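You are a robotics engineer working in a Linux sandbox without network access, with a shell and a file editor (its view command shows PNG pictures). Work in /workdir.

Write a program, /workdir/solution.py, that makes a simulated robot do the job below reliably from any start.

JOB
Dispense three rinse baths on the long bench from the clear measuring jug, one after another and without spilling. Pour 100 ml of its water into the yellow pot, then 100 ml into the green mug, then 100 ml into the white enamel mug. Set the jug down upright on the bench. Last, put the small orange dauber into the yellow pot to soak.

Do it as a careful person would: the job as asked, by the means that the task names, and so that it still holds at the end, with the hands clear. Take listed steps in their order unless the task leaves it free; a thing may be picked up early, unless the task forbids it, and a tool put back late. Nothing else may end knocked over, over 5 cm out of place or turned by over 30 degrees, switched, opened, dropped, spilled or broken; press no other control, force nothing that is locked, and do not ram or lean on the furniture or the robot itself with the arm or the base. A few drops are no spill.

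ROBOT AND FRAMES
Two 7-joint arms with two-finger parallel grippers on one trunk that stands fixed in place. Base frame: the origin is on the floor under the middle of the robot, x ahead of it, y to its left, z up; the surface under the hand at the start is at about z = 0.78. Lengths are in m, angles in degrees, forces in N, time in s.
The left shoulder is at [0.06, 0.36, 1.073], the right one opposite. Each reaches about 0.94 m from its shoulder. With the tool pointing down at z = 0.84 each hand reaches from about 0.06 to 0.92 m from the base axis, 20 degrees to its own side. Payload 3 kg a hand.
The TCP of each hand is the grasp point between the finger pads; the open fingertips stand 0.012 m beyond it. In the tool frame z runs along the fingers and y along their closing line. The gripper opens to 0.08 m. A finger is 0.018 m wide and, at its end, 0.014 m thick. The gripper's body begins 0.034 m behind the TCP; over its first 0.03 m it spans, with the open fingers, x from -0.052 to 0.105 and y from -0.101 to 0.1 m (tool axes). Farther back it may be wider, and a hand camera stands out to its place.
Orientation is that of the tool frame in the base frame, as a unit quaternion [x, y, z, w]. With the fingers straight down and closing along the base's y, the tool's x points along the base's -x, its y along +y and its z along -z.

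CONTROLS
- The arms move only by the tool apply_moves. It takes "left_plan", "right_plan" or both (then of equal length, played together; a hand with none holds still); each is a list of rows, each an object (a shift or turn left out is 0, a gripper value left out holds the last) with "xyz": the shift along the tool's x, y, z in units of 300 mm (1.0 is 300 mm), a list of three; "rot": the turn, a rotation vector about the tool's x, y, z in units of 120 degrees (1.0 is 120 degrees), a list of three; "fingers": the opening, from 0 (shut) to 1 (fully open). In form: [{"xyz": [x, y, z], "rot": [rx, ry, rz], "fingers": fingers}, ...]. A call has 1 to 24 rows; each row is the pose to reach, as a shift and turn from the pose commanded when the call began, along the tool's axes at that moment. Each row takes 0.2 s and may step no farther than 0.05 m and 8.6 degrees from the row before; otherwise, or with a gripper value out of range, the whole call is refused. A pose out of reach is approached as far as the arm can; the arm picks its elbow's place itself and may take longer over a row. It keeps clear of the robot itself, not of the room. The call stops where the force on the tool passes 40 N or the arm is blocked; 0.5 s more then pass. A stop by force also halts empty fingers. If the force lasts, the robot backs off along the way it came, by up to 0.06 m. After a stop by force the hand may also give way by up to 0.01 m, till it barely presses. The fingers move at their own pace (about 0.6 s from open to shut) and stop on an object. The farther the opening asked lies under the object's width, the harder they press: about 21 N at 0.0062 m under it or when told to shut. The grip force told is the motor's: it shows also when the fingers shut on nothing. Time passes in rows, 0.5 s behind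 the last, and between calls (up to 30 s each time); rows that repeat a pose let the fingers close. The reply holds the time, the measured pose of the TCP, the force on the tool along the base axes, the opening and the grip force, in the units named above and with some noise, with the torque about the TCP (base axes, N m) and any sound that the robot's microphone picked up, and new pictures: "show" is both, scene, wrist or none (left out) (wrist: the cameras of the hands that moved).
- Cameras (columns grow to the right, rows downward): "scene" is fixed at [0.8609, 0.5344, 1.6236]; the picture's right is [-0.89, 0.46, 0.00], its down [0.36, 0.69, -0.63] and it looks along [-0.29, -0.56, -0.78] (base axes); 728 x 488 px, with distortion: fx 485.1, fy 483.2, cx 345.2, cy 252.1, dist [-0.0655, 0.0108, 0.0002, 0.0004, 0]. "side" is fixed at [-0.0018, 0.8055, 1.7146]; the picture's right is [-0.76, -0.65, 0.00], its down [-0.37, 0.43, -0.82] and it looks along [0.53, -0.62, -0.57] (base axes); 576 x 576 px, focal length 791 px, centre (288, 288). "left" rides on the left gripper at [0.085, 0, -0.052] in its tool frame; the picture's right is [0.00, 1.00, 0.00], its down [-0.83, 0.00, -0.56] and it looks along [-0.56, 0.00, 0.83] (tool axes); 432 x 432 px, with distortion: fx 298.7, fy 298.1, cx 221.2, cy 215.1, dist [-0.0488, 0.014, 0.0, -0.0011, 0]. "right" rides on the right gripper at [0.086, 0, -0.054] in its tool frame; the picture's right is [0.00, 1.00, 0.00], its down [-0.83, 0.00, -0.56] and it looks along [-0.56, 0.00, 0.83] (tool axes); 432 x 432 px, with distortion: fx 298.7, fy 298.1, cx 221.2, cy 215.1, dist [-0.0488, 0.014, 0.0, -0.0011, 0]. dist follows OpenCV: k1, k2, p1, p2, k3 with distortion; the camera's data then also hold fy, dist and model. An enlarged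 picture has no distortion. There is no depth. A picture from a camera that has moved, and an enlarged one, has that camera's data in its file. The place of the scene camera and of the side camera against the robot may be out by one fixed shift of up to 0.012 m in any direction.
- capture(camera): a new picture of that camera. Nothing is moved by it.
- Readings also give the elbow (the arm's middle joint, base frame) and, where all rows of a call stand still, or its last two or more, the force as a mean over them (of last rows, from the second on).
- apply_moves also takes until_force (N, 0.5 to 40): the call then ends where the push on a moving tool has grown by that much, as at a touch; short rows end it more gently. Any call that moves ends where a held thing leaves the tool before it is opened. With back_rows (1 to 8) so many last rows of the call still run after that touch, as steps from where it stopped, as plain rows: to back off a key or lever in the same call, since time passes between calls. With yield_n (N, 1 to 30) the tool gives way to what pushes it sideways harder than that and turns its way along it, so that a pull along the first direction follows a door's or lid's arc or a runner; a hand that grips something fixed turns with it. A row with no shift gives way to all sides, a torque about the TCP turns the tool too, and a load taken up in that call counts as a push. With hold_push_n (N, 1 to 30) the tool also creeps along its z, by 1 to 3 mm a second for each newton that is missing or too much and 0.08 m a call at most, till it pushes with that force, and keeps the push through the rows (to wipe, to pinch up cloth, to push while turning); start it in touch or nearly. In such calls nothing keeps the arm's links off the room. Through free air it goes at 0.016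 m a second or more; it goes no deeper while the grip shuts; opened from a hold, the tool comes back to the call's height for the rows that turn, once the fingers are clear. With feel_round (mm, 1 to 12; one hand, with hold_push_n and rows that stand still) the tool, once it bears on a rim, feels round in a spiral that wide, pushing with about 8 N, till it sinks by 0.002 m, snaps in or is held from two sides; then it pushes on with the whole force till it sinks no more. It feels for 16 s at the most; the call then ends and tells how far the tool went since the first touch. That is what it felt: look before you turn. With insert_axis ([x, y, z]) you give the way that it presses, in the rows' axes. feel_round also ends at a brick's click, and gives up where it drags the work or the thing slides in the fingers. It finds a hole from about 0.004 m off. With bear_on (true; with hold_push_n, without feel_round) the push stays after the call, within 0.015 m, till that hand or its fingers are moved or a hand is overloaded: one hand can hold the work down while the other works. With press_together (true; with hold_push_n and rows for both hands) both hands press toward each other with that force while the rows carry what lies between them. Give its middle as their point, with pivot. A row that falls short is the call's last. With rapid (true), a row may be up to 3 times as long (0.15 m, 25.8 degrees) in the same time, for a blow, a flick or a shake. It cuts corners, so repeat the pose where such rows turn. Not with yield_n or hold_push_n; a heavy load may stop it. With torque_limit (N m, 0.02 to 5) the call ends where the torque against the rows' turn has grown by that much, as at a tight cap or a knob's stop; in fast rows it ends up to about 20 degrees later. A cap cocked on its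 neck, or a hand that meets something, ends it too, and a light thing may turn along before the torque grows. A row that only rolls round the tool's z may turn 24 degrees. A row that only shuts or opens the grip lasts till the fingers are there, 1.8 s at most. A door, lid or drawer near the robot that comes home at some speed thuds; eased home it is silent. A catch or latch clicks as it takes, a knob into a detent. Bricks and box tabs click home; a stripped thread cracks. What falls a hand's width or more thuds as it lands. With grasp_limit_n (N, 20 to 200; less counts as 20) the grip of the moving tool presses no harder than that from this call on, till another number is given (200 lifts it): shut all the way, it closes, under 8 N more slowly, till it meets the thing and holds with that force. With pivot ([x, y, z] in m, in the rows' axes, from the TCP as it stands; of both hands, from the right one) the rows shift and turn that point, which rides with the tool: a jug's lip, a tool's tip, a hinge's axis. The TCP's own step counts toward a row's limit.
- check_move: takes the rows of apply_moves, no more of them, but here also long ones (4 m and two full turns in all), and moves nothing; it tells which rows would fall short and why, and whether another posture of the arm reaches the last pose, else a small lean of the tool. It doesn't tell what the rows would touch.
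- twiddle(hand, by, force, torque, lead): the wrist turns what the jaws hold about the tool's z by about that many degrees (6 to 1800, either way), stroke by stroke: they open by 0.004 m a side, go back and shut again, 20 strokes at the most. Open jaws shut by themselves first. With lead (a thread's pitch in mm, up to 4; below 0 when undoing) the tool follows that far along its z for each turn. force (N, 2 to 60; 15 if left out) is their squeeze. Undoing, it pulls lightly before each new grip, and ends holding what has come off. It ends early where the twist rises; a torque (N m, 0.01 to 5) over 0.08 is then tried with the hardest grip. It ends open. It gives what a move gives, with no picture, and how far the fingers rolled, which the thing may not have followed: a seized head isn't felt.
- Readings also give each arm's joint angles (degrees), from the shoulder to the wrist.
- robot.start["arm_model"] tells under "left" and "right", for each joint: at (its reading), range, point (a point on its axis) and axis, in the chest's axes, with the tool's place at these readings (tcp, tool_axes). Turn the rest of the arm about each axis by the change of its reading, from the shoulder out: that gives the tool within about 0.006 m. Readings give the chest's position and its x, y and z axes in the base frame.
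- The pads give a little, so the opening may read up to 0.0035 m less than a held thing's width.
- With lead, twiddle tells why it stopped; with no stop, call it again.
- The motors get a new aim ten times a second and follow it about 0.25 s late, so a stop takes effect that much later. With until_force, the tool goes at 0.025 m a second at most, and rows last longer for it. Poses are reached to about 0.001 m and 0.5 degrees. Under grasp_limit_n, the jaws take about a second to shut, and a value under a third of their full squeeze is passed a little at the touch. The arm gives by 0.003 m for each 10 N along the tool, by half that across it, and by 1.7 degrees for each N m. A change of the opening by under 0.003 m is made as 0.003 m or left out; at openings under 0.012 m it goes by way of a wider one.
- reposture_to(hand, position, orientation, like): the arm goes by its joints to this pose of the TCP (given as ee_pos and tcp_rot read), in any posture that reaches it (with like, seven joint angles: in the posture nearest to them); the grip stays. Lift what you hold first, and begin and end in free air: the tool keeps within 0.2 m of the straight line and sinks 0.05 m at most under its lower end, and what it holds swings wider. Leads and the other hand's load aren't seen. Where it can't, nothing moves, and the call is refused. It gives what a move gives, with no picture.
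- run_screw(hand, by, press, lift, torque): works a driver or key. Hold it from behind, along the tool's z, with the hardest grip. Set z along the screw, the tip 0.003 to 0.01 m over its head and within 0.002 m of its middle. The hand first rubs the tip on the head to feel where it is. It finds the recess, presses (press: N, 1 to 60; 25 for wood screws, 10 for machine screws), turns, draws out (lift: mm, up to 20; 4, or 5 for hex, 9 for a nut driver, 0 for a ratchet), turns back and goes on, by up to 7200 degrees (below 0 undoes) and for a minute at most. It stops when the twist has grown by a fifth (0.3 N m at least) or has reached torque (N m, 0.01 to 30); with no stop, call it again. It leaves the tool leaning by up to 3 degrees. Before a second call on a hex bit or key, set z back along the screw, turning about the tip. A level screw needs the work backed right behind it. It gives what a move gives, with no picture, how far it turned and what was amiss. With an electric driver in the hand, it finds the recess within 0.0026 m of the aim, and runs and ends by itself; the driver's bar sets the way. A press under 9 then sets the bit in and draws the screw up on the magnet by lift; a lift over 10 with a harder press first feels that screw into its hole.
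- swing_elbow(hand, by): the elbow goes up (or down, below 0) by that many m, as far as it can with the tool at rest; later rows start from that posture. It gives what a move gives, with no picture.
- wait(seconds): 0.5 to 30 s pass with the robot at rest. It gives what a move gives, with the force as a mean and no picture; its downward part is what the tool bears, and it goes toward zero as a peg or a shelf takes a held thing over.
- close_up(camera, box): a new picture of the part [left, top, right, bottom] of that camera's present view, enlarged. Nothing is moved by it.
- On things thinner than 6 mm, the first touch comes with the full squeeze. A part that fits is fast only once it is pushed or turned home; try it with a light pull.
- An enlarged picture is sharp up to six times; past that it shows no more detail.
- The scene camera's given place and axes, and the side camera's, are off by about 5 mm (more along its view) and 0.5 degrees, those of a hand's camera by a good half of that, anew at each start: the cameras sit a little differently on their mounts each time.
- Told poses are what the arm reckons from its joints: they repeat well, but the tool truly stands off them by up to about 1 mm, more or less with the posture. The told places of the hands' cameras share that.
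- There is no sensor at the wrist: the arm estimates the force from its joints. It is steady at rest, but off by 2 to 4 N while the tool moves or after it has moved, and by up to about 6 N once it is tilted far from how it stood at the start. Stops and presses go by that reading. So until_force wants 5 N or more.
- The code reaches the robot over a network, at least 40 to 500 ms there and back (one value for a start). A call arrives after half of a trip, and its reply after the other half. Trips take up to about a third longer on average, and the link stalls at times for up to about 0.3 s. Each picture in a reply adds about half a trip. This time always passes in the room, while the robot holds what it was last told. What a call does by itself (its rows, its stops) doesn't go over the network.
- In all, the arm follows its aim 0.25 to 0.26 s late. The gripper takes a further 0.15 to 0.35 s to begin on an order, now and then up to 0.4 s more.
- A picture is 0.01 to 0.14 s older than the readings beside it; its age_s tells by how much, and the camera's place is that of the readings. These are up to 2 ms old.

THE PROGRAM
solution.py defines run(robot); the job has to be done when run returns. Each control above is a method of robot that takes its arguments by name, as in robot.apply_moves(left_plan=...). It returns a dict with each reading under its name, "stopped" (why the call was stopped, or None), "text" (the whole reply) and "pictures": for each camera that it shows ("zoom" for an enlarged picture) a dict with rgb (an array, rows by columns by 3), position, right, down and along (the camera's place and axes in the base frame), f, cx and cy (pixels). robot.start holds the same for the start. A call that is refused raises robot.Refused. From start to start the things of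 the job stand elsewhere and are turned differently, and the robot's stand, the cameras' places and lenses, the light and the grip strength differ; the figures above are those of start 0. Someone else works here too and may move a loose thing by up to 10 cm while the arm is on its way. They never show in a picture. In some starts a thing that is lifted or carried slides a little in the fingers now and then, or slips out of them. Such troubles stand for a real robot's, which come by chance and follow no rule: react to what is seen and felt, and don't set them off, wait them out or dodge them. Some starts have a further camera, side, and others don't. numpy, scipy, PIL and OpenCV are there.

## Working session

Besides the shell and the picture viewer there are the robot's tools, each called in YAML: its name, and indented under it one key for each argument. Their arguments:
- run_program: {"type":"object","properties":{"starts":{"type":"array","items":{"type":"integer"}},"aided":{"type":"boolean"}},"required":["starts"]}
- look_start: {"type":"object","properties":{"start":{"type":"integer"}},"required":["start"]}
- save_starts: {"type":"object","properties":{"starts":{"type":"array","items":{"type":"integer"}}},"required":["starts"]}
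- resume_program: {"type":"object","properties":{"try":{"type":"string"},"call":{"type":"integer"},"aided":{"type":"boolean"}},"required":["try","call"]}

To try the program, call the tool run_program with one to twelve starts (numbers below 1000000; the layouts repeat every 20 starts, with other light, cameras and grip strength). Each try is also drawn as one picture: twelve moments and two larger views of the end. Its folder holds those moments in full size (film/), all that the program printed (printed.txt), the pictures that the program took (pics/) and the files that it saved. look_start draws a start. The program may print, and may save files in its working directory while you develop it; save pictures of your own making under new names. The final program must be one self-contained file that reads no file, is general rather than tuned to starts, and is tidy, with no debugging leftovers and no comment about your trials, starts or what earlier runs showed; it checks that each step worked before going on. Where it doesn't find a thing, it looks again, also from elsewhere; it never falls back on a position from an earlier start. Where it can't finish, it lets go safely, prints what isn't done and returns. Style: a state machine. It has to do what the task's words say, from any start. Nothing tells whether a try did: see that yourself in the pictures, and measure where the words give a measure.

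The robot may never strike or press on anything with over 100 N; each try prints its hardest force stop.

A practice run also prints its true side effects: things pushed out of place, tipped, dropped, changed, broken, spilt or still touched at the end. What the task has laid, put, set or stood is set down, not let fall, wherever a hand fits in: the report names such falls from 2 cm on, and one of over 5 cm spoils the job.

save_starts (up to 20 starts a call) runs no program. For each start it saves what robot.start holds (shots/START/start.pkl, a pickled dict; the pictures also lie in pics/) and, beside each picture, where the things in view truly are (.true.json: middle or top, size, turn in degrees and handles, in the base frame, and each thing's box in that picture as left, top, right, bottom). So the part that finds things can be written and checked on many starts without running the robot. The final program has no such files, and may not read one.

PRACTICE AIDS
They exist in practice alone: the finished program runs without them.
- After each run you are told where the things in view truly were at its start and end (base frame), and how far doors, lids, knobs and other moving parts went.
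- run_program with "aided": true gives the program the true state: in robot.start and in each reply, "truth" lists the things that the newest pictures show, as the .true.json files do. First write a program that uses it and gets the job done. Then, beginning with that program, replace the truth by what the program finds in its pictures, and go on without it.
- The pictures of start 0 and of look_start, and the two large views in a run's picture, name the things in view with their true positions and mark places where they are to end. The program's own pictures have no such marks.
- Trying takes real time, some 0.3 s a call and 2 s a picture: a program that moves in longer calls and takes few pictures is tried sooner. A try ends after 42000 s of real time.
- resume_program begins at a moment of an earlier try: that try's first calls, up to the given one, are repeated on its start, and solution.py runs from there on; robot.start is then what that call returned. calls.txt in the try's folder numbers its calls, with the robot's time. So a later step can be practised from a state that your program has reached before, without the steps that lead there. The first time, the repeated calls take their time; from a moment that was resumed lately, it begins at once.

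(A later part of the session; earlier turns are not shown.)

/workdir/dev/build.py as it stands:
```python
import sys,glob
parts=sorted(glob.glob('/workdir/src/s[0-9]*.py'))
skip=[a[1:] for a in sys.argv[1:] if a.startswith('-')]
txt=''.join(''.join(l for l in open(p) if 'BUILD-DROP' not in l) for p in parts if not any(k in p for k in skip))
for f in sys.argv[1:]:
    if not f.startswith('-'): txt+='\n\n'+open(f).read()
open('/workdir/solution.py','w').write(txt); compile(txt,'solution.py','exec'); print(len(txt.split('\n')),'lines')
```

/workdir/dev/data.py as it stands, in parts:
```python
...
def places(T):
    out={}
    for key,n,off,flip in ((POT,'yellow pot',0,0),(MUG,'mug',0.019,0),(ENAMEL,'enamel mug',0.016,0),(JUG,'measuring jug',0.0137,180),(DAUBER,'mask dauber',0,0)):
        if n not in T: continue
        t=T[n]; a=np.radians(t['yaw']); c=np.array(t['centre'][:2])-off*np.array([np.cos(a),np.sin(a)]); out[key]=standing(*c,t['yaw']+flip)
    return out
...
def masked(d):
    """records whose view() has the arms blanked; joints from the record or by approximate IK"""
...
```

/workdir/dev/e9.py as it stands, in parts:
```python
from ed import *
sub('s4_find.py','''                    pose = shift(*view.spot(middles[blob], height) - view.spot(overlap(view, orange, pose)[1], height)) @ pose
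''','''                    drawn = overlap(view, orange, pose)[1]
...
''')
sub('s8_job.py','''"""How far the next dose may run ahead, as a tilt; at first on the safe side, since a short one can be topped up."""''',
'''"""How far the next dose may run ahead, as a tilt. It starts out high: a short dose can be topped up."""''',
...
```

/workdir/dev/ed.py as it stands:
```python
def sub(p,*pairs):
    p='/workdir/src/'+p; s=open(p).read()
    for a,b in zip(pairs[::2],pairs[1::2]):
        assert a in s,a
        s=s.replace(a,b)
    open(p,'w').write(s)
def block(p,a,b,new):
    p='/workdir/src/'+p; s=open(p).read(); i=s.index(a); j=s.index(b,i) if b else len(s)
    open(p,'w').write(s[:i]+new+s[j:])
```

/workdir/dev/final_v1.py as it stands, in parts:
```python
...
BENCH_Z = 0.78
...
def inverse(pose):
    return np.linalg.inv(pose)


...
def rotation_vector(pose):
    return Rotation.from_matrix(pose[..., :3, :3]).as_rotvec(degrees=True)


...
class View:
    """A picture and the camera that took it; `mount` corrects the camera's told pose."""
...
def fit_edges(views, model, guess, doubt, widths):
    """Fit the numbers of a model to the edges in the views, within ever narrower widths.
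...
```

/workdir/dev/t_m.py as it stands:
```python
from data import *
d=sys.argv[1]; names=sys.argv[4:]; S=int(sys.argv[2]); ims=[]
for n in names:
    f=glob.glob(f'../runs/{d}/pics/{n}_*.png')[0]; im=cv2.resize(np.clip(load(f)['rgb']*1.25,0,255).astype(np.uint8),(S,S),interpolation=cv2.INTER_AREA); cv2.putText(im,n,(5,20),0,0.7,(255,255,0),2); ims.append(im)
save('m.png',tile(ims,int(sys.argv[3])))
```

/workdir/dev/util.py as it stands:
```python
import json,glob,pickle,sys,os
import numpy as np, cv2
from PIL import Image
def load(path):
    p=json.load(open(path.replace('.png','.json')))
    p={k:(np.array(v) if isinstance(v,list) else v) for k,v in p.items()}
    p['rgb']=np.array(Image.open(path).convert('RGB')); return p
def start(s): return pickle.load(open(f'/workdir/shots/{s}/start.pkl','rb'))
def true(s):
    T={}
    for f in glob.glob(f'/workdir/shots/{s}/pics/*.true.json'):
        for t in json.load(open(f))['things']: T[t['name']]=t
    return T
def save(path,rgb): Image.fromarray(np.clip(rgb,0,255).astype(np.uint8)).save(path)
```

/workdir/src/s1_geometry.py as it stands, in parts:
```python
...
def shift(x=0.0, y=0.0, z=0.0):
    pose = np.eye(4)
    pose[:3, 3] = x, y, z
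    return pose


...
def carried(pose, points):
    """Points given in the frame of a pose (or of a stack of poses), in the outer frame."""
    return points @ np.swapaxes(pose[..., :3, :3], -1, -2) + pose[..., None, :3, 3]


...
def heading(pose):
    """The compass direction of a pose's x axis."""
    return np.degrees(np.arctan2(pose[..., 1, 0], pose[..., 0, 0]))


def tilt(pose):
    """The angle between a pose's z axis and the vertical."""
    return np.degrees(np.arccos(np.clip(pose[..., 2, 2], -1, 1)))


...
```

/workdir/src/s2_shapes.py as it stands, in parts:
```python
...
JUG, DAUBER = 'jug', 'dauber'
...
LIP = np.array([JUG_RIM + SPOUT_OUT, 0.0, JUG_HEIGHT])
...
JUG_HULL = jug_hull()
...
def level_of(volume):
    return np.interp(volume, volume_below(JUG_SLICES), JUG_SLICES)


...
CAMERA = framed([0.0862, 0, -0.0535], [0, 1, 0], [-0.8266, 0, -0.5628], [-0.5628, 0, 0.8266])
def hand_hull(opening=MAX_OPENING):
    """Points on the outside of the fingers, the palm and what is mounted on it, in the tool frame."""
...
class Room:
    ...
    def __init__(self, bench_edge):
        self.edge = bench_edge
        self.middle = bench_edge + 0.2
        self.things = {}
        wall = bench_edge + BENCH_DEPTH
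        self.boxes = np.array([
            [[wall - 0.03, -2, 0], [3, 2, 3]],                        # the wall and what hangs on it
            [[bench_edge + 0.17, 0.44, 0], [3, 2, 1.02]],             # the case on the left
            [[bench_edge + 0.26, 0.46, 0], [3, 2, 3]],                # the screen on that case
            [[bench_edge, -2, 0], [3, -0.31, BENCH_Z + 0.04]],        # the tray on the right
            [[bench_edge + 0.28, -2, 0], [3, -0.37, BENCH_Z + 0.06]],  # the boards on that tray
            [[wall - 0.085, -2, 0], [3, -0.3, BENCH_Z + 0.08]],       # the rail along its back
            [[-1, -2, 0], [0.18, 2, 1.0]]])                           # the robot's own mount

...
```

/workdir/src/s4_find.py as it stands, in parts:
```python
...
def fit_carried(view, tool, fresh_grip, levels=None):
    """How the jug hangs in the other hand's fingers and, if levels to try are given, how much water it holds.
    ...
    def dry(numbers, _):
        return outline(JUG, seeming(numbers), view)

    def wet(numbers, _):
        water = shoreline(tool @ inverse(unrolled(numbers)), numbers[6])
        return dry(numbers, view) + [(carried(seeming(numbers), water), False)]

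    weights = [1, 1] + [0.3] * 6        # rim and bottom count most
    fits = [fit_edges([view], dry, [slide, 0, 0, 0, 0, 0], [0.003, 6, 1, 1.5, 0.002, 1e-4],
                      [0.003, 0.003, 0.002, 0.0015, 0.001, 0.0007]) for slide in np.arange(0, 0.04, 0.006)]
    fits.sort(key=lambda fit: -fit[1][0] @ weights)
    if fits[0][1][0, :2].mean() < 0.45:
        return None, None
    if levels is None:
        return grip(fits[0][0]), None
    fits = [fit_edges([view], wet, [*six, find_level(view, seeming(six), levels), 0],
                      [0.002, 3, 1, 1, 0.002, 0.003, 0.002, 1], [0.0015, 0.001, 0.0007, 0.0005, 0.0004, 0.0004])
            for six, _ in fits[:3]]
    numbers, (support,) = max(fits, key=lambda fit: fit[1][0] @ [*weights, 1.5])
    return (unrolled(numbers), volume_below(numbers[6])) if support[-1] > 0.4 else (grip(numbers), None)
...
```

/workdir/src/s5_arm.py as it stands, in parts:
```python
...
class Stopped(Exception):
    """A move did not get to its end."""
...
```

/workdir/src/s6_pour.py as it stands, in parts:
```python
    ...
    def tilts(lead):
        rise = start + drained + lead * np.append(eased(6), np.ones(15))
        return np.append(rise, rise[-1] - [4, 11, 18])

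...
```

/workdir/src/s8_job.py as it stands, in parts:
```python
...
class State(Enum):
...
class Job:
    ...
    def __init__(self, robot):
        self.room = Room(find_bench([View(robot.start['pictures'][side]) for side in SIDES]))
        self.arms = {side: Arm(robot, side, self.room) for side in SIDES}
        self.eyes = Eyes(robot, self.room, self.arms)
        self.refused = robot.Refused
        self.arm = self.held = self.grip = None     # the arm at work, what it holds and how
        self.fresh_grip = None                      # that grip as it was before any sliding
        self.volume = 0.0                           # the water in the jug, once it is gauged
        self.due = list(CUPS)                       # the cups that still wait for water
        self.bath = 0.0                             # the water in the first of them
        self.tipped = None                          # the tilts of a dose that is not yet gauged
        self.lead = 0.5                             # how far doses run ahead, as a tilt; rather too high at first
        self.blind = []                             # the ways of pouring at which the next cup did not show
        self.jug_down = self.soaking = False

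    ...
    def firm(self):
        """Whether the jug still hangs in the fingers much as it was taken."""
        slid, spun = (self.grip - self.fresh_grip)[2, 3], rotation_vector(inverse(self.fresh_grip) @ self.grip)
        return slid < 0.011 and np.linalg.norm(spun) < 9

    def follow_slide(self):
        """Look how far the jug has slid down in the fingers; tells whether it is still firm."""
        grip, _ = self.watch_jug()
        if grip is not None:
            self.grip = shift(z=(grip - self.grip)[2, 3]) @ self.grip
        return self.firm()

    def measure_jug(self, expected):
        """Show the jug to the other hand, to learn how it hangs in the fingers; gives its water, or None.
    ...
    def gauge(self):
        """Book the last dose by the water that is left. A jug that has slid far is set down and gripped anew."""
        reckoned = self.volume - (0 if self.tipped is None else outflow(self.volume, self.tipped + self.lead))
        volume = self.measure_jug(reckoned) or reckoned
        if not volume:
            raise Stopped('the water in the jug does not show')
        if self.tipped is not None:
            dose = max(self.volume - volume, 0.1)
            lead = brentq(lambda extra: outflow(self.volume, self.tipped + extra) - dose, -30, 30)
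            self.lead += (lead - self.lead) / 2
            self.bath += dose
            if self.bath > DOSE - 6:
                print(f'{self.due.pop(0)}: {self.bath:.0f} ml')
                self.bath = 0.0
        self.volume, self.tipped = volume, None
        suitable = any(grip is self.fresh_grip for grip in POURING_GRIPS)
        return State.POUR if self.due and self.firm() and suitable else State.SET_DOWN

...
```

View /workdir/dev/m.png

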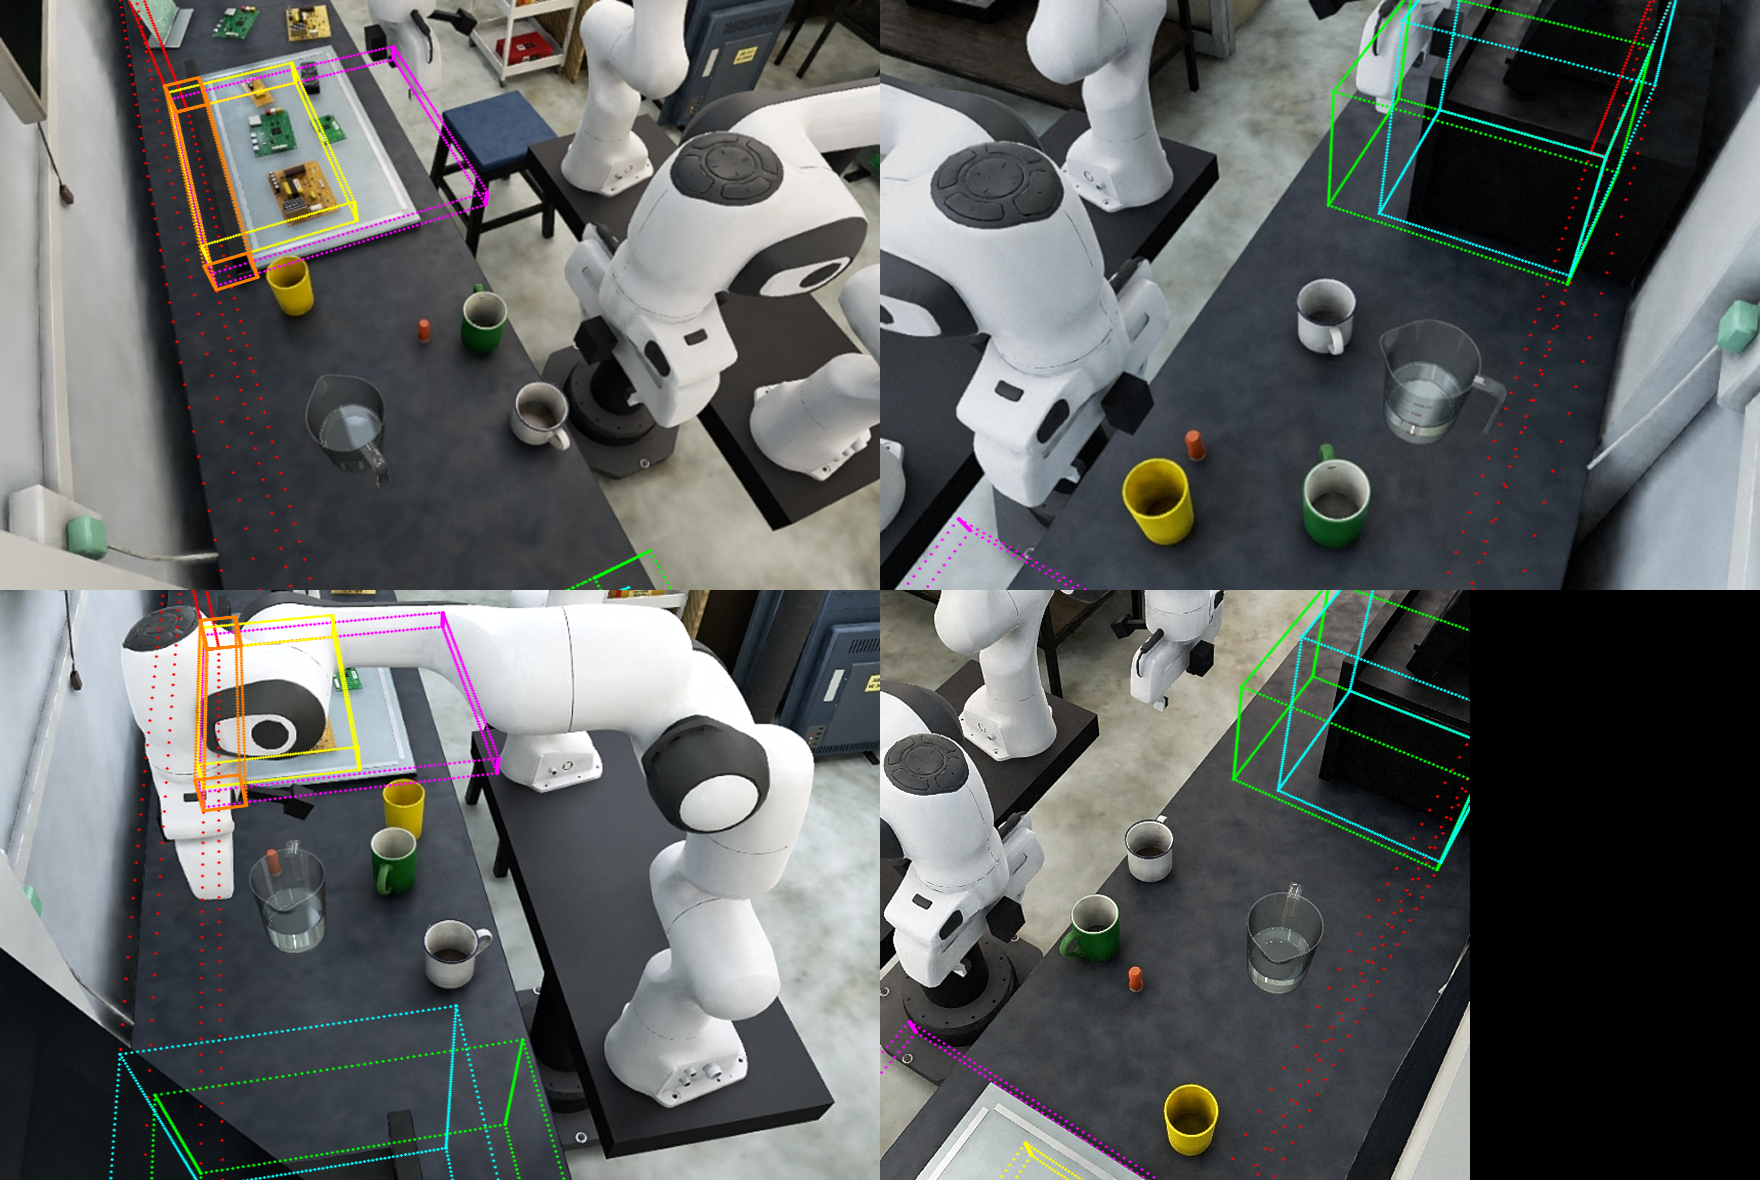

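```bash
cd /workdir/dev; python3 - <<'E'
from ed import *
sub('s2_shapes.py',"""            [[bench_edge + 0.28, -2, 0], [3, -0.37, BENCH_Z + 0.06]],  # the boards on that tray
""","""            [[wall - 0.32, -2, 0], [3, -0.37, BENCH_Z + 0.06]],       # the boards on that tray
""")
sub('s4_find.py',"""    fits = [fit_edges([view], dry, [slide, 0, 0, 0, 0, 0], [0.003, 6, 1, 1.5, 0.002, 1e-4],
                      [0.003, 0.003, 0.002, 0.0015, 0.001, 0.0007]) for slide in np.arange(0, 0.04, 0.006)]
    fits.sort(key=lambda fit: -fit[1][0] @ weights)
""","""    fits = [fit_edges([view], dry, [slide, 0, 0, twist, 0, 0], [0.003, 6, 1, 1.5 + abs(twist) / 3, 0.002, 1e-4],
                      [0.003, 0.003, 0.002, 0.0015, 0.001, 0.0007])
            for slide in np.arange(0, 0.04, 0.006) for twist in (0, 10, -10)]
    fits.sort(key=lambda fit: 0.03 * abs(fit[0][3]) - fit[1][0] @ weights)
""")
E
cat > t_fc.py <<'E'
from data import *
from s7_eyes import *
import importlib.util,time
np.set_printoptions(suppress=True,linewidth=200,precision=1)
spec=importlib.util.spec_from_file_location('old','final_v1.py'); O=importlib.util.module_from_spec(spec); sys.modules['old']=O; spec.loader.exec_module(O)
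def desc(r,fresh):
    if r[0] is None: return None
    return np.array([r[1] or 0,1000*(r[0]-fresh)[2,3],*rotation_vector(inverse(fresh)@r[0])])
C=[]
for s in (113,100,108):
    for o in pickle.load(open(f'rp_{s}.pkl','rb'))[0]:
        v=View(load(o['file']),o['mount']); v.clear=o['clear']; C.append((s,o['file'][-12:-9],o['state'],v,o['tool'],o['fresh'],o['levels'],None))
for d in sorted(d for d in glob.glob('../runs/023_start*') if os.path.exists(d+'/rec.pkl')):
    for r in masked(d)[0]:
        if r['call']=='close_up' and r['held']==JUG:
            t=r['truth']['measuring jug']; vol=r['volume']; lo,hi=(max(vol-200,20),vol+15) if vol else (200,700)
            C.append((d[-2:],r['n'],r['state'],r['view'](False),r['tool'],r['fresh'],np.arange(level_of(lo),level_of(hi),0.0003) if r['state']=='gauge' else None,round(-1000*(inverse(r['tool']@inverse(r['fresh']))@[*t['centre'],1])[2]+72.5)))
same=0; t=0
for s,n,state,v,tool,fresh,levels,true_slide in C[int(sys.argv[1])::2]:
    a=desc(O.fit_carried(v,tool,fresh,levels),fresh); t0=time.process_time(); b=desc(fit_carried(v,tool,fresh,levels),fresh); t=max(t,time.process_time()-t0)
    if a is None and b is None or a is not None and b is not None and (abs(a-b)<[1,1,0.3,0.7,2]).all(): same+=1
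    else: print(s,n,state,a,b,true_slide)
print('same',same,'max t %.1f'%t)
E
(python3 t_fc.py 0 > /tmp/a & python3 t_fc.py 1 > /tmp/b; wait); sort /tmp/a /tmp/b
```

```text
113 043 fetch_jug [ 0.  -0.1  0.   0.5  0.4] [ 0.   0.3  0.4  1.1 -3.9] None
113 119 gauge None [322.3  13.4   1.2  12.1  -6.6] None
113 124 gauge None [318.6  12.9   0.5  12.   -4.2] None
113 130 gauge None [322.4  12.8   0.7  12.4  -4.7] None
113 135 gauge None [320.4  12.8   0.5  12.2  -3.3] None
113 157 gauge None [262.4  13.2   1.1  12.   -6.4] None
113 162 gauge [0.  0.5 0.1 1.  1.5] [260.5  13.3   0.6  11.9  -4.3] None
113 168 gauge [  0.   -2.1  -1.4  -1.6 -12.2] [262.7  12.5   0.8  12.4  -4.8] None
113 173 gauge None [261.3  12.5   0.7  11.9  -3.8] None
60 30 gauge None [363.9  11.3  -0.3   5.8   9.5] 13
62 34 gauge [388.3  -0.6  -0.1   0.1   0.6] [388.3  -1.9   0.7   0.5  -0. ] -1
65 10 take_jug [ 0.   2.1 -0.1 -0.1 -0.1] None 1
65 18 pour [0.  0.5 0.7 0.4 1.8] [ 0.   0.4  0.7  0.1 -1.8] 1
same 42 max t 1.0
same 44 max t 1.2
```

```bash
cd /workdir/dev; python3 - <<'E'
from ed import *
sub('s8_job.py',"""        self.blind = []  ""","""        self.unread = False                         # whether the jug is being gripped anew for want of a reading
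        self.blind = []  """,
"""        slid, spun = (self.grip - self.fresh_grip)[2, 3], rotation_vector(inverse(self.fresh_grip) @ self.grip)
        return slid < 0.011 and np.linalg.norm(spun) < 9
""","""        slid, turned = (self.grip - self.fresh_grip)[2, 3], self.grip @ inverse(self.fresh_grip)
        return slid < 0.011 and tilt(turned) < 6 and np.linalg.norm(rotation_vector(turned)) < 9
""",
"""            self.grip = shift(z=(grip - self.grip)[2, 3]) @ self.grip
""","""            twisted = tilt(grip @ inverse(self.fresh_grip)) > 6       # finer turns do not show well from here
            self.grip = grip if twisted else shift(z=(grip - self.grip)[2, 3]) @ self.grip
""",
'''        """Book the last dose by the water that is left. A jug that has slid far is set down and gripped anew."""
''','''        """Book the last dose by the water that is left. A jug that has slid far or cannot be read is gripped anew."""
''',
"""        volume = self.measure_jug(reckoned) or reckoned
        if not volume:
            raise Stopped('the water in the jug does not show')
""","""        volume = self.measure_jug(reckoned)
        self.unread = volume is None and not self.unread
        if self.unread:
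            return State.SET_DOWN
        if volume is None:
            if not reckoned:
                raise Stopped('the water in the jug does not show')
            print('The water in the jug does not show; the dose is reckoned from the tilts.')
            volume = reckoned
""")
E
for d in ../runs/025_*; do echo $d $(stat -c %y $d/printed.txt | cut -c12-19) $(ls $d/pics/*.png | tail -1 | xargs stat -c %y | cut -c12-19) $(grep -c . $d/calls.txt); done; stat -c %y ../runs/025_start101/pics/*.png | cut -c12-16 | uniq -c | tr -s ' \n' ' '; SS="$(seq -s ' ' 0 9)" python3 t_dbg.py > /tmp/a 2>&1 & SS="$(seq -s ' ' 10 19)" python3 t_dbg.py > /tmp/b 2>&1; wait; cat /tmp/a /tmp/b
```

```text
../runs/025_start100 13:17:45 00:00:00 314
../runs/025_start101 12:19:17 00:00:00 215
../runs/025_start108 12:35:39 00:00:00 301
../runs/025_start109 12:00:13 00:00:00 220
../runs/025_start113 11:38:08 00:00:00 227
../runs/025_start116 11:47:16 00:00:00 216
 81 00:00 0 l:jug156 g3.8/3.6 g3.8/3.6 g3.8/3.6 g3.8/3.6 down(0.77 0.06 0) r:dauber[lean17 z0.051 gap0.019] drop 0.027 t6
1 l:jug-156 g4.8/4.4 g4.8/4.4 g4.8/4.4 g4.8/4.4 down(0.68 0.06 -150) l:dauber[lean17 z0.051 gap0.021] drop 0.027 t6
2 r:jug60 down(0.65 -0.03 -29) r:jug156 g5.0/3.4 g5.0/3.4 g5.0/3.4 g5.0/3.4 down(0.78 -0.12 29) r:dauber[lean0 z0.051 gap0.041] drop 0.027 t10
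3 l:jug-156 g4.3/3.1 g4.3/3.1 g4.3/3.1 g4.3/3.1 down(0.50 0.06 -180) l:dauber[lean8 z0.051 gap0.019] drop 0.027 t8
4 r:jug60 down(0.64 -0.03 0) l:jug-156 g4.4/3.7 g4.4/3.7 g4.4/3.7 g4.4/3.7 down(0.77 0.00 -29) r:dauber[lean17 z0.051 gap0.019] drop 0.027 t11
5 l:jug156 g2.8/2.8 g2.8/2.8 g2.8/2.8 g2.8/2.8 down(0.58 0.12 -59) l:dauber[lean0 z0.051 gap0.051] drop 0.027 t12
6 l:jug-156 g4.0/3.6 g4.0/3.6 g4.0/3.6 g4.0/3.6 down(0.77 0.12 0) r:dauber[lean0 z0.051 gap0.025] drop 0.027 t7
7 r:jug156 g3.7/3.4 g3.7/3.4 g3.7/3.4 g3.7/3.4 down(0.78 0.03 59) l:dauber[lean8 z0.051 gap0.012] drop 0.027 t8
8 l:jug-156 g3.8/3.8 g3.8/3.8 g3.8/3.8 g3.8/3.8 down(0.55 0.06 -180) r:dauber[lean0 z0.051 gap0.037] drop 0.027 t5
9 l:jug-60 down(0.62 0.06 0) r:jug156 g3.5/3.4 g3.5/3.4 g3.5/3.4 g3.5/3.4 down(0.70 0.09 29) r:dauber[lean17 z0.051 gap0.027] drop 0.027 t6
10 l:jug156 g4.7/3.8 g4.7/3.8 g4.7/3.8 g4.7/3.8 down(0.76 0.12 -29) l:dauber[lean0 z0.051 gap0.004] drop 0.027 t7
11 r:jug-60 down(0.60 -0.06 0) r:jug156 g3.3/3.3 g3.3/3.3 g3.3/3.3 g3.3/3.3 down(0.75 0.06 29) r:dauber[lean0 z0.051 gap0.035] drop 0.027 t11
12 l:jug-90 down(0.66 0.00 0) r:jug156 g5.7/3.6 g5.7/3.6 g5.7/3.6 g5.7/3.6 down(0.61 0.03 29) r:dauber[lean17 z0.051 gap0.023] drop 0.027 t11
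13 l:jug-120 down(0.54 -0.18 -29) r:jug-156 g2.7/2.7 g2.7/2.7 g2.7/2.7 g2.7/2.7 down(0.72 0.12 29) r:dauber[lean17 z0.051 gap0.024] drop 0.027 t11
14 l:jug-156 g4.9/4.4 g4.9/4.4 g4.9/4.4 g4.9/4.4 down(0.78 0.12 -59) r:dauber[lean0 z0.051 gap0.044] drop 0.027 t7
15 l:jug-156 g3.2/3.2 g3.2/3.2 g3.2/3.2 g3.2/3.2 down(0.78 0.12 0) r:dauber[lean8 z0.051 gap0.055] drop 0.027 t7
16 l:jug-60 down(0.55 0.03 0) r:jug156 g5.2/3.4 g5.2/3.4 g5.2/3.4 g5.2/3.4 down(0.55 0.03 0) r:dauber[lean8 z0.051 gap0.011] drop 0.027 t9
17 l:jug156 g4.5/3.1 g4.5/3.1 g4.5/3.1 g4.5/3.1 down(0.73 0.12 -29) r:dauber[lean0 z0.051 gap0.029] drop 0.027 t8
18 l:jug156 g4.1/3.3 g4.1/3.3 g4.1/3.3 g4.1/3.3 down(0.72 0.06 0) r:dauber[lean8 z0.055 gap0.003] drop 0.023 t9
19 l:jug-156 g4.2/3.5 g4.3/3.5 g4.2/3.5 g4.2/3.5 down(0.70 0.12 0) r:dauber[lean0 z0.051 gap0.048] drop 0.027 t7
```

```bash
cd /workdir; python3 dev/build.py; awk 'length>120' solution.py; cp solution.py dev/final_v2.py; diff dev/final_v1.py dev/final_v2.py
```

```text
1564 lines
233a234,235
>             [[wall - 0.32, -2, 0], [3, -0.37, BENCH_Z + 0.06]],       # the boards on that tray
>             [[wall - 0.085, -2, 0], [3, -0.3, BENCH_Z + 0.08]],       # the rail along its back
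541,543c543,546
<     fits = [fit_edges([view], dry, [slide, 0, 0, 0, 0, 0], [0.003, 6, 1, 1.5, 0.002, 1e-4],
<                       [0.003, 0.003, 0.002, 0.0015, 0.001, 0.0007]) for slide in np.arange(0, 0.04, 0.006)]
<     fits.sort(key=lambda fit: -fit[1][0] @ weights)
---
>     fits = [fit_edges([view], dry, [slide, 0, 0, twist, 0, 0], [0.003, 6, 1, 1.5 + abs(twist) / 3, 0.002, 1e-4],
>                       [0.003, 0.003, 0.002, 0.0015, 0.001, 0.0007])
>             for slide in np.arange(0, 0.04, 0.006) for twist in (0, 10, -10)]
>     fits.sort(key=lambda fit: 0.03 * abs(fit[0][3]) - fit[1][0] @ weights)
1176a1180
>         self.unread = False                         # whether the jug is being gripped anew for want of a reading
1265,1266c1269,1270
<         slid, spun = (self.grip - self.fresh_grip)[2, 3], rotation_vector(inverse(self.fresh_grip) @ self.grip)
<         return slid < 0.011 and np.linalg.norm(spun) < 9
---
>         slid, turned = (self.grip - self.fresh_grip)[2, 3], self.grip @ inverse(self.fresh_grip)
>         return slid < 0.011 and tilt(turned) < 6 and np.linalg.norm(rotation_vector(turned)) < 9
1272c1276,1277
<             self.grip = shift(z=(grip - self.grip)[2, 3]) @ self.grip
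---
>             twisted = tilt(grip @ inverse(self.fresh_grip)) > 6       # finer turns do not show well from here
>             self.grip = grip if twisted else shift(z=(grip - self.grip)[2, 3]) @ self.grip
1366c1371
<         """Book the last dose by the water that is left. A jug that has slid far is set down and gripped anew."""
---
>         """Book the last dose by the water that is left. A jug that has slid far or cannot be read is gripped anew."""
1368,1370c1373,1381
<         volume = self.measure_jug(reckoned) or reckoned
<         if not volume:
<             raise Stopped('the water in the jug does not show')
---
>         volume = self.measure_jug(reckoned)
>         self.unread = volume is None and not self.unread
>         if self.unread:
>             return State.SET_DOWN
>         if volume is None:
>             if not reckoned:
>                 raise Stopped('the water in the jug does not show')
>             print('The water in the jug does not show; the dose is reckoned from the tilts.')
>             volume = reckoned
```

run_program:
  starts: [133,102,110,111,112,114,118,119]

```text
start 133: the program ran to its end; ended at 989 s after 576 calls; force stops 1, the hardest at 40 N; side effects: spilled 8 ml or g; something was spilt; picture: runs/027_start133/film.png
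truly, at the start (base frame, m): measuring jug middle [0.802, 0.116, 0.852], turned 104.0 degrees; yellow pot middle [0.824, -0.217, 0.83], turned -103.0 degrees; mug middle [0.513, -0.03, 0.827], turned -105.0 degrees; enamel mug middle [0.5, 0.193, 0.82], turned 100.0 degrees; long bench top top [0.66, 0.05, 0.78], turned 180.0 degrees; mask dauber middle [0.619, -0.05, 0.807], turned 92.0 degrees
truly, at the end (base frame, m): measuring jug middle [0.735, 0.12, 0.852], turned 178.0 degrees; yellow pot middle [0.809, -0.201, 0.83], turned -93.0 degrees; mug middle [0.513, -0.03, 0.827], turned -105.0 degrees; enamel mug middle [0.5, 0.193, 0.82], turned 100.0 degrees; long bench top top [0.66, 0.05, 0.78], turned 180.0 degrees; mask dauber middle [0.81, -0.204, 0.814], turned 104.0 degrees
yellow pot: 99 ml
green mug: 99 ml
TAKE_JUG: stopped in row 8 (left hand): the force on the tool passed its limit at 40 N (the readings are from after the stop); the commanded pose is now the measured one
SET_DOWN: the jug met something over the bench
The water in the jug does not show; the dose is reckoned from the tilts.
SET_DOWN: the jug met something over the bench
The water in the jug does not show; the dose is reckoned from the tilts.
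SET_DOWN: the jug met something over the bench
The water in the jug does not show; the dose is reckoned from the tilts.
enamel mug: 99 ml
SET_DOWN: the jug does not show where it was set down

start 102: the program ran to its end; ended at 449 s after 218 calls; force stops 0; side effects: none; picture: runs/027_start102/film.png
truly, at the start (base frame, m): measuring jug middle [0.83, -0.098, 0.852], turned -13.0 degrees; yellow pot middle [0.582, -0.29, 0.83], turned -175.0 degrees; mug middle [0.694, 0.084, 0.827], turned -3.0 degrees; enamel mug middle [0.511, 0.071, 0.82], turned -64.0 degrees; long bench top top [0.66, 0.0, 0.78], turned -180.0 degrees; mask dauber middle [0.577, -0.098, 0.807], turned -80.0 degrees
truly, at the end (base frame, m): measuring jug middle [0.762, -0.129, 0.852], turned -150.0 degrees; yellow pot middle [0.582, -0.29, 0.83], turned -175.0 degrees; mug middle [0.694, 0.084, 0.827], turned -3.0 degrees; enamel mug middle [0.511, 0.071, 0.82], turned -64.0 degrees; long bench top top [0.66, 0.0, 0.78], turned -180.0 degrees; mask dauber middle [0.584, -0.289, 0.815], turned -159.0 degrees
yellow pot: 98 ml
green mug: 101 ml
enamel mug: 97 ml

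start 110: the program ran to its end; ended at 600 s after 322 calls; force stops 0; side effects: none; picture: runs/027_start110/film.png
truly, at the start (base frame, m): measuring jug middle [0.764, 0.107, 0.852], turned -74.0 degrees; yellow pot middle [0.67, -0.162, 0.83], turned -45.0 degrees; mug middle [0.605, 0.012, 0.827], turned -6.0 degrees; enamel mug middle [0.502, 0.179, 0.82], turned -8.0 degrees; long bench top top [0.66, 0.05, 0.78], turned 180.0 degrees; mask dauber middle [0.632, -0.073, 0.807], turned 47.0 degrees; power board middle [0.74, -0.48, 0.813], turned -87.0 degrees
truly, at the end (base frame, m): measuring jug middle [0.74, 0.076, 0.852], turned -88.0 degrees; yellow pot middle [0.667, -0.159, 0.83], turned -44.0 degrees; mug middle [0.604, 0.01, 0.827], turned -6.0 degrees; enamel mug middle [0.502, 0.179, 0.82], turned -8.0 degrees; long bench top top [0.66, 0.05, 0.78], turned 180.0 degrees; mask dauber middle [0.67, -0.159, 0.818], turned 61.0 degrees
TAKE_JUG: the jug slid in the fingers
yellow pot: 111 ml
green mug: 102 ml
enamel mug: 100 ml

start 111: the program ran to its end; ended at 398 s after 229 calls; force stops 0; side effects: none; picture: runs/027_start111/film.png
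truly, at the start (base frame, m): measuring jug middle [0.832, -0.062, 0.852], turned 68.0 degrees; yellow pot middle [0.595, -0.242, 0.83], turned -31.0 degrees; mug middle [0.517, 0.078, 0.827], turned 113.0 degrees; enamel mug middle [0.536, 0.232, 0.82], turned 171.0 degrees; long bench top top [0.66, 0.05, 0.78], turned 180.0 degrees; mask dauber middle [0.695, -0.128, 0.807], turned 157.0 degrees
truly, at the end (base frame, m): measuring jug middle [0.755, 0.068, 0.852], turned 147.0 degrees; yellow pot middle [0.591, -0.242, 0.83], turned -31.0 degrees; mug middle [0.517, 0.078, 0.827], turned 113.0 degrees; enamel mug middle [0.536, 0.232, 0.82], turned 171.0 degrees; long bench top top [0.66, 0.05, 0.78], turned 180.0 degrees; mask dauber middle [0.59, -0.241, 0.817], turned 174.0 degrees
yellow pot: 102 ml
green mug: 100 ml
enamel mug: 99 ml

start 112: the program ran to its end; ended at 467 s after 206 calls; force stops 0; side effects: none; picture: runs/027_start112/film.png
truly, at the start (base frame, m): measuring jug middle [0.853, 0.205, 0.852], turned 49.0 degrees; yellow pot middle [0.77, -0.049, 0.83], turned 150.0 degrees; mug middle [0.575, -0.093, 0.827], turned 67.0 degrees; enamel mug middle [0.678, 0.139, 0.82], turned -104.0 degrees; long bench top top [0.71, 0.0, 0.78], turned 180.0 degrees; mask dauber middle [0.614, -0.201, 0.807], turned 77.0 degrees
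truly, at the end (base frame, m): measuring jug middle [0.579, 0.061, 0.852], turned -177.0 degrees; yellow pot middle [0.769, -0.044, 0.83], turned 149.0 degrees; mug middle [0.575, -0.093, 0.827], turned 67.0 degrees; enamel mug middle [0.678, 0.139, 0.82], turned -104.0 degrees; long bench top top [0.71, 0.0, 0.78], turned 180.0 degrees; mask dauber middle [0.77, -0.043, 0.815], turned 24.0 degrees
yellow pot: 96 ml
green mug: 95 ml
enamel mug: 98 ml

start 114: the program ran to its end; ended at 567 s after 330 calls; force stops 0; side effects: none; picture: runs/027_start114/film.png
truly, at the start (base frame, m): measuring jug middle [0.781, 0.196, 0.852], turned -137.0 degrees; yellow pot middle [0.626, -0.167, 0.83], turned 130.0 degrees; mug middle [0.681, -0.029, 0.827], turned -1.0 degrees; enamel mug middle [0.572, 0.168, 0.82], turned 30.0 degrees; long bench top top [0.66, 0.05, 0.78], turned -180.0 degrees; mask dauber middle [0.767, -0.153, 0.807], turned -161.0 degrees
truly, at the end (base frame, m): measuring jug middle [0.767, 0.136, 0.852], turned 119.0 degrees; yellow pot middle [0.625, -0.165, 0.83], turned 130.0 degrees; mug middle [0.681, -0.029, 0.827], turned -1.0 degrees; enamel mug middle [0.572, 0.168, 0.82], turned 30.0 degrees; long bench top top [0.66, 0.05, 0.78], turned -180.0 degrees; mask dauber middle [0.624, -0.168, 0.814], turned 85.0 degrees
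yellow pot: 95 ml
green mug: 98 ml
enamel mug: 109 ml

start 118: the program ran to its end; ended at 368 s after 176 calls; force stops 0; side effects: none; picture: runs/027_start118/film.png
truly, at the start (base frame, m): measuring jug middle [0.726, 0.109, 0.852], turned -66.0 degrees; yellow pot middle [0.629, -0.126, 0.83], turned -75.0 degrees; mug middle [0.522, 0.004, 0.827], turned 122.0 degrees; enamel mug middle [0.565, 0.156, 0.82], turned -100.0 degrees; long bench top top [0.61, 0.05, 0.78], turned -180.0 degrees; mask dauber middle [0.552, -0.103, 0.807], turned 70.0 degrees
truly, at the end (base frame, m): measuring jug middle [0.709, 0.061, 0.852], turned -179.0 degrees; yellow pot middle [0.632, -0.125, 0.83], turned -75.0 degrees; mug middle [0.522, 0.004, 0.827], turned 122.0 degrees; enamel mug middle [0.565, 0.156, 0.82], turned -100.0 degrees; long bench top top [0.61, 0.05, 0.78], turned -180.0 degrees; mask dauber middle [0.63, -0.131, 0.817], turned -34.0 degrees
yellow pot: 99 ml
green mug: 97 ml
enamel mug: 95 ml

start 119: the program ran to its end; ended at 333 s after 170 calls; force stops 0; side effects: none; picture: runs/027_start119/film.png
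truly, at the start (base frame, m): measuring jug middle [0.784, 0.116, 0.852], turned 160.0 degrees; yellow pot middle [0.664, -0.205, 0.83], turned -41.0 degrees; mug middle [0.518, 0.053, 0.827], turned -39.0 degrees; enamel mug middle [0.557, 0.216, 0.82], turned -130.0 degrees; long bench top top [0.66, 0.05, 0.78], turned -180.0 degrees; mask dauber middle [0.764, -0.055, 0.807], turned 51.0 degrees; power board middle [0.74, -0.48, 0.813], turned -87.0 degrees
truly, at the end (base frame, m): measuring jug middle [0.69, 0.12, 0.852], turned 179.0 degrees; yellow pot middle [0.663, -0.204, 0.83], turned -41.0 degrees; mug middle [0.518, 0.053, 0.827], turned -39.0 degrees; enamel mug middle [0.557, 0.216, 0.82], turned -130.0 degrees; long bench top top [0.66, 0.05, 0.78], turned -180.0 degrees; mask dauber middle [0.666, -0.202, 0.817], turned 14.0 degrees
yellow pot: 102 ml
green mug: 106 ml
enamel mug: 97 ml
```

View /workdir/runs/027_start133/film.png

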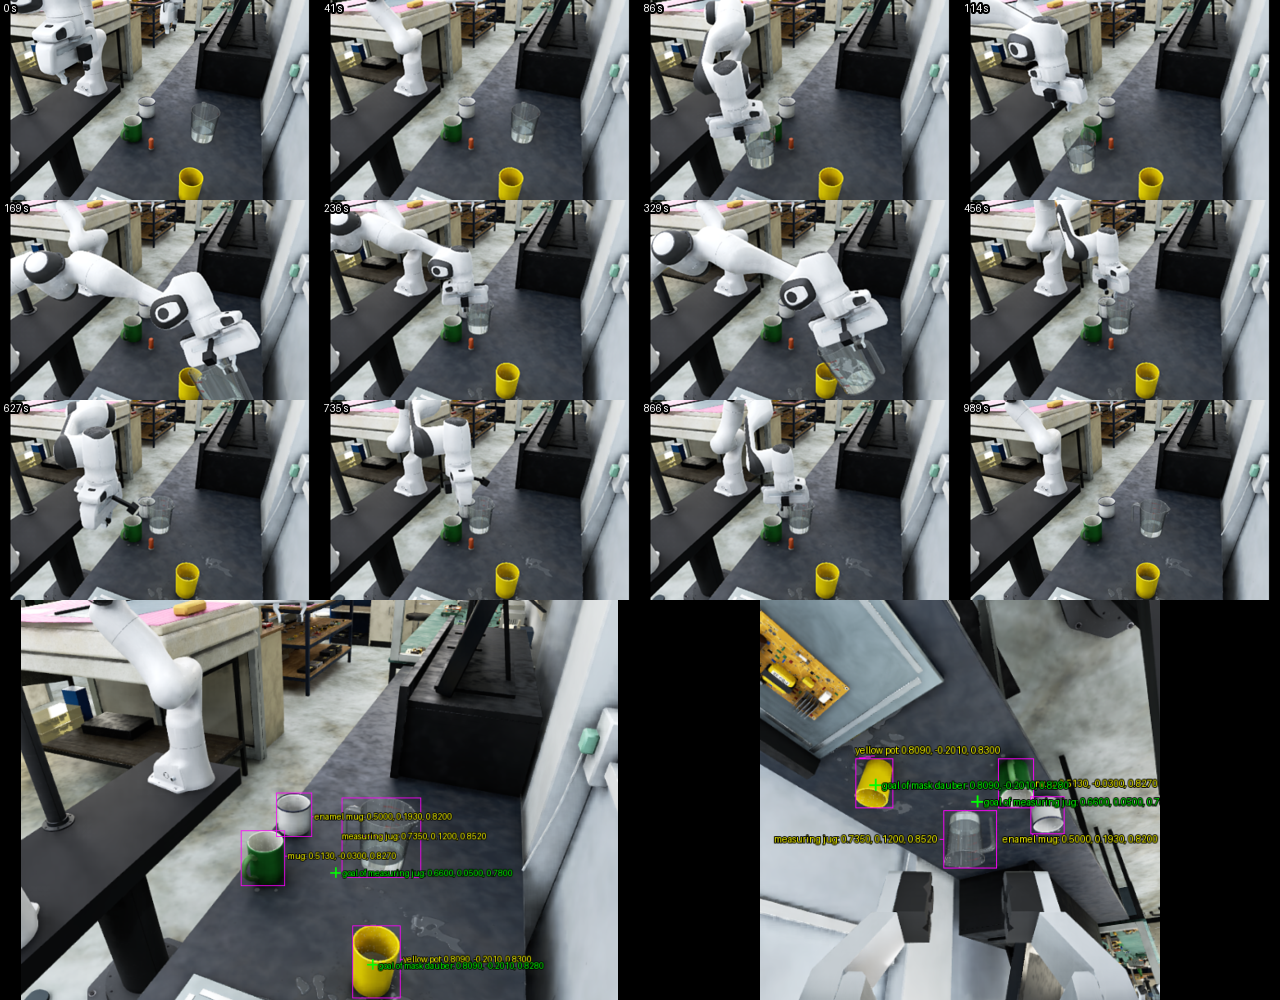

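save_starts:
  starts: [133,102,110,111,112,114,118,119]

```text
shots/133: start.pkl, pics/000_scene.true.json, pics/000_right.true.json, pics/000_left.true.json, pics/000_side.true.json
shots/102: start.pkl, pics/000_scene.true.json, pics/000_right.true.json, pics/000_left.true.json, pics/000_side.true.json
shots/110: start.pkl, pics/000_scene.true.json, pics/000_right.true.json, pics/000_left.true.json, pics/000_side.true.json
shots/111: start.pkl, pics/000_scene.true.json, pics/000_right.true.json, pics/000_left.true.json, pics/000_side.true.json
shots/112: start.pkl, pics/000_scene.true.json, pics/000_right.true.json, pics/000_left.true.json, pics/000_side.true.json
shots/114: start.pkl, pics/000_scene.true.json, pics/000_right.true.json, pics/000_left.true.json, pics/000_side.true.json
shots/118: start.pkl, pics/000_scene.true.json, pics/000_right.true.json, pics/000_left.true.json, pics/000_side.true.json
shots/119: start.pkl, pics/000_scene.true.json, pics/000_right.true.json, pics/000_left.true.json, pics/000_side.true.json
```

```bash
cd /workdir; ls runs/027_start133/pics | grep png | sed 's/.png//;s/_left/L/;s/_right/R/;s/_zoom/Z/' | tr '\n' ' '; cd dev; python3 replay.py 027_start133
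```

```text
000L 000R 000_scene 000_side 011L 012R 023L 024R 030L 031R 034L 035R 042R 043Z 048L 049R 059L 060R 070L 071R 074L 075R 082L 083Z 088L 089Z 093L 094Z 101L 102R 103L 104Z 107L 108R 119L 120Z 124L 125Z 130L 131R 140L 141R 144L 145R 149L 150R 156L 157Z 161L 162Z 168L 169R 174L 175R 176L 177Z 180L 181R 191L 192Z 196L 197Z 203L 204R 205L 206Z 209L 210R 219L 220Z 225L 226R 227L 228Z 231L 232R 240L 241Z 246L 247R 248L 249Z 252L 253R 261L 262Z 266L 267R 276L 277R 282L 283R 287L 288R 293R 294Z 298R 299Z 304L 305R 313L 314R 318L 319R 322L 323R 332R 333Z 338R 339Z 343R 344Z 348R 349Z 353L 354R 362R 363Z 367R 368Z 372R 373Z 377R 378Z 383L 384R 385R 386Z 389L 390R 398R 399Z 403R 404Z 408R 409Z 413R 414Z 418L 419R 427R 428Z 432R 433Z 437R 438Z 442R 443Z 447L 448R 450R 451Z 454L 455R 462R 463Z 467R 468Z 473R 474Z 478R 479Z 483L 484R 491R 492Z 496R 497Z 502R 503Z 507R 508Z 512L 513R 521L 522R 536L 537R 546L 547R 550L 551R 557R 558Z 562R 563Z 567R 568Z 572R 573Z 577R 578Z 582L 583R 592L 593R 598L 599R 602L 603R 612L 613R 616L 617R 625L 626R 627R 043 fetch_jug None slide 1 rot [-0.2 -0.2  1.2]
083 take_jug None 
089 gauge 447.8 slide 3 rot [-0.2  1.4 -5. ]
094 gauge 450.4 slide 3 rot [ 0.1  0.9 -4.4]
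104 pour None slide 5 rot [ 0.4  0.8 -3.5]
120 gauge 436.9 slide 6 rot [-15.9  -4.7  -9.1]
125 gauge 438.2 slide 6 rot [-15.8  -4.7  -9.6]
157 take_jug None slide -1 rot [-0.1  0.5 -1.9]
162 gauge 434.9 slide -1 rot [-0.6  1.  -1.7]
  camera off 31 mm at 175_right.png
177 pour None 
  camera off 47 mm at 181_right.png
192 gauge 360.2 slide -1 rot [-0.9  0.9 -1.6]
197 gauge 357.2 slide -2 rot [-1.   0.9 -1.9]
  camera off 33 mm at 204_right.png
206 pour None 
  camera off 44 mm at 210_right.png
220 gauge 347.9 slide -2 rot [-1.2  1.3 -1.9]
yellow pot: 99 ml
228 pour None slide 3 rot [-0.7  1.2 -3.2]
241 gauge 257.0 slide 4 rot [-0.8  1.9 -8.9]
  camera off 317 mm at 247_right.png
diverged at /249_zoom.png right
```

```bash
cd /workdir/dev; python3 t_m.py 027_start133 400 4 102 104 108 120 181 210 283 288 294 299 305 319; cp m.png m2.png; cat > t_col3.py <<'E'
from data import *
from s7_eyes import *
from s6_pour import *
np.set_printoptions(suppress=True,linewidth=200,precision=3)
OUT,OWN=pickle.load(open('rp_133.pkl','rb')); T=places(true(133))
for o in OWN:
    if o['state']=='pour':
        v=View(load(o['file'])); tool=v.told@inverse(CAMERA); jug=tool@inverse(o['grip']); print(o['file'][-13:],'tilt %.0f yaw %.0f'%(tilt(jug),heading(jug)),'lip',carried(jug,LIP[None])[0],'tool',tool[:3,3],'replay off',(tool-o['tool'])[:3,3],'pot',o['things']['yellow pot'][:2,3],'maxx',carried(jug,JUG_HULL)[:,0].max().round(3),carried(tool,hand_hull(0.01))[:,0].max().round(3))
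E
python3 t_col3.py; python3 - <<'E'
from data import *
a=[np.array(Image.open(f'../runs/027_start133/film/{n}').convert('RGB')) for n in sorted(os.listdir('../runs/027_start133/film'))]
save('m.png',np.hstack([cv2.resize(a[k][100:,200:],None,fx=2,fy=2,interpolation=cv2.INTER_CUBIC) for k in (4,6)]))
E
```

```text
102_right.png tilt 0 yaw 150 lip [ 0.658 -0.121  1.05 ] tool [ 0.775 -0.158  1.024] replay off [ 0.001 -0.    -0.004] pot [ 0.824 -0.215] maxx 0.812 0.883
108_right.png tilt 42 yaw 150 lip [ 0.804 -0.207  0.938] tool [ 0.91  -0.237  0.999] replay off [ 0.001 -0.002 -0.004] pot [ 0.824 -0.215] maxx 0.991 0.979
169_right.png tilt 1 yaw 150 lip [ 0.656 -0.118  1.053] tool [ 0.772 -0.158  1.023] replay off [-0.001 -0.    -0.   ] pot [ 0.811 -0.201] maxx 0.809 0.881
175_right.png tilt 0 yaw 164 lip [ 0.623 -0.15   1.053] tool [ 0.746 -0.159  1.022] replay off [-0.03  -0.027 -0.001] pot [ 0.809 -0.2  ] maxx 0.791 0.857
181_right.png tilt 43 yaw 165 lip [ 0.785 -0.195  0.939] tool [ 0.898 -0.201  0.999] replay off [0.01  0.043 0.   ] pot [ 0.809 -0.2  ] maxx 0.99 0.959
204_right.png tilt 1 yaw 164 lip [ 0.623 -0.151  1.054] tool [ 0.746 -0.159  1.022] replay off [-0.029 -0.029 -0.   ] pot [ 0.808 -0.199] maxx 0.791 0.856
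210_right.png tilt 46 yaw 165 lip [ 0.787 -0.196  0.931] tool [ 0.896 -0.2    0.996] replay off [0.01  0.041 0.002] pot [ 0.808 -0.199] maxx 0.989 0.953
226_right.png tilt 1 yaw 104 lip [ 0.519 -0.019  1.052] tool [ 0.573 -0.13   1.022] replay off [-0.001  0.    -0.   ] pot [ 0.808 -0.199] maxx 0.595 0.666
232_right.png tilt 47 yaw 104 lip [ 0.519 -0.02   0.903] tool [ 0.568 -0.113  0.974] replay off [-0.002  0.    -0.   ] pot [ 0.808 -0.199] maxx 0.608 0.643
```

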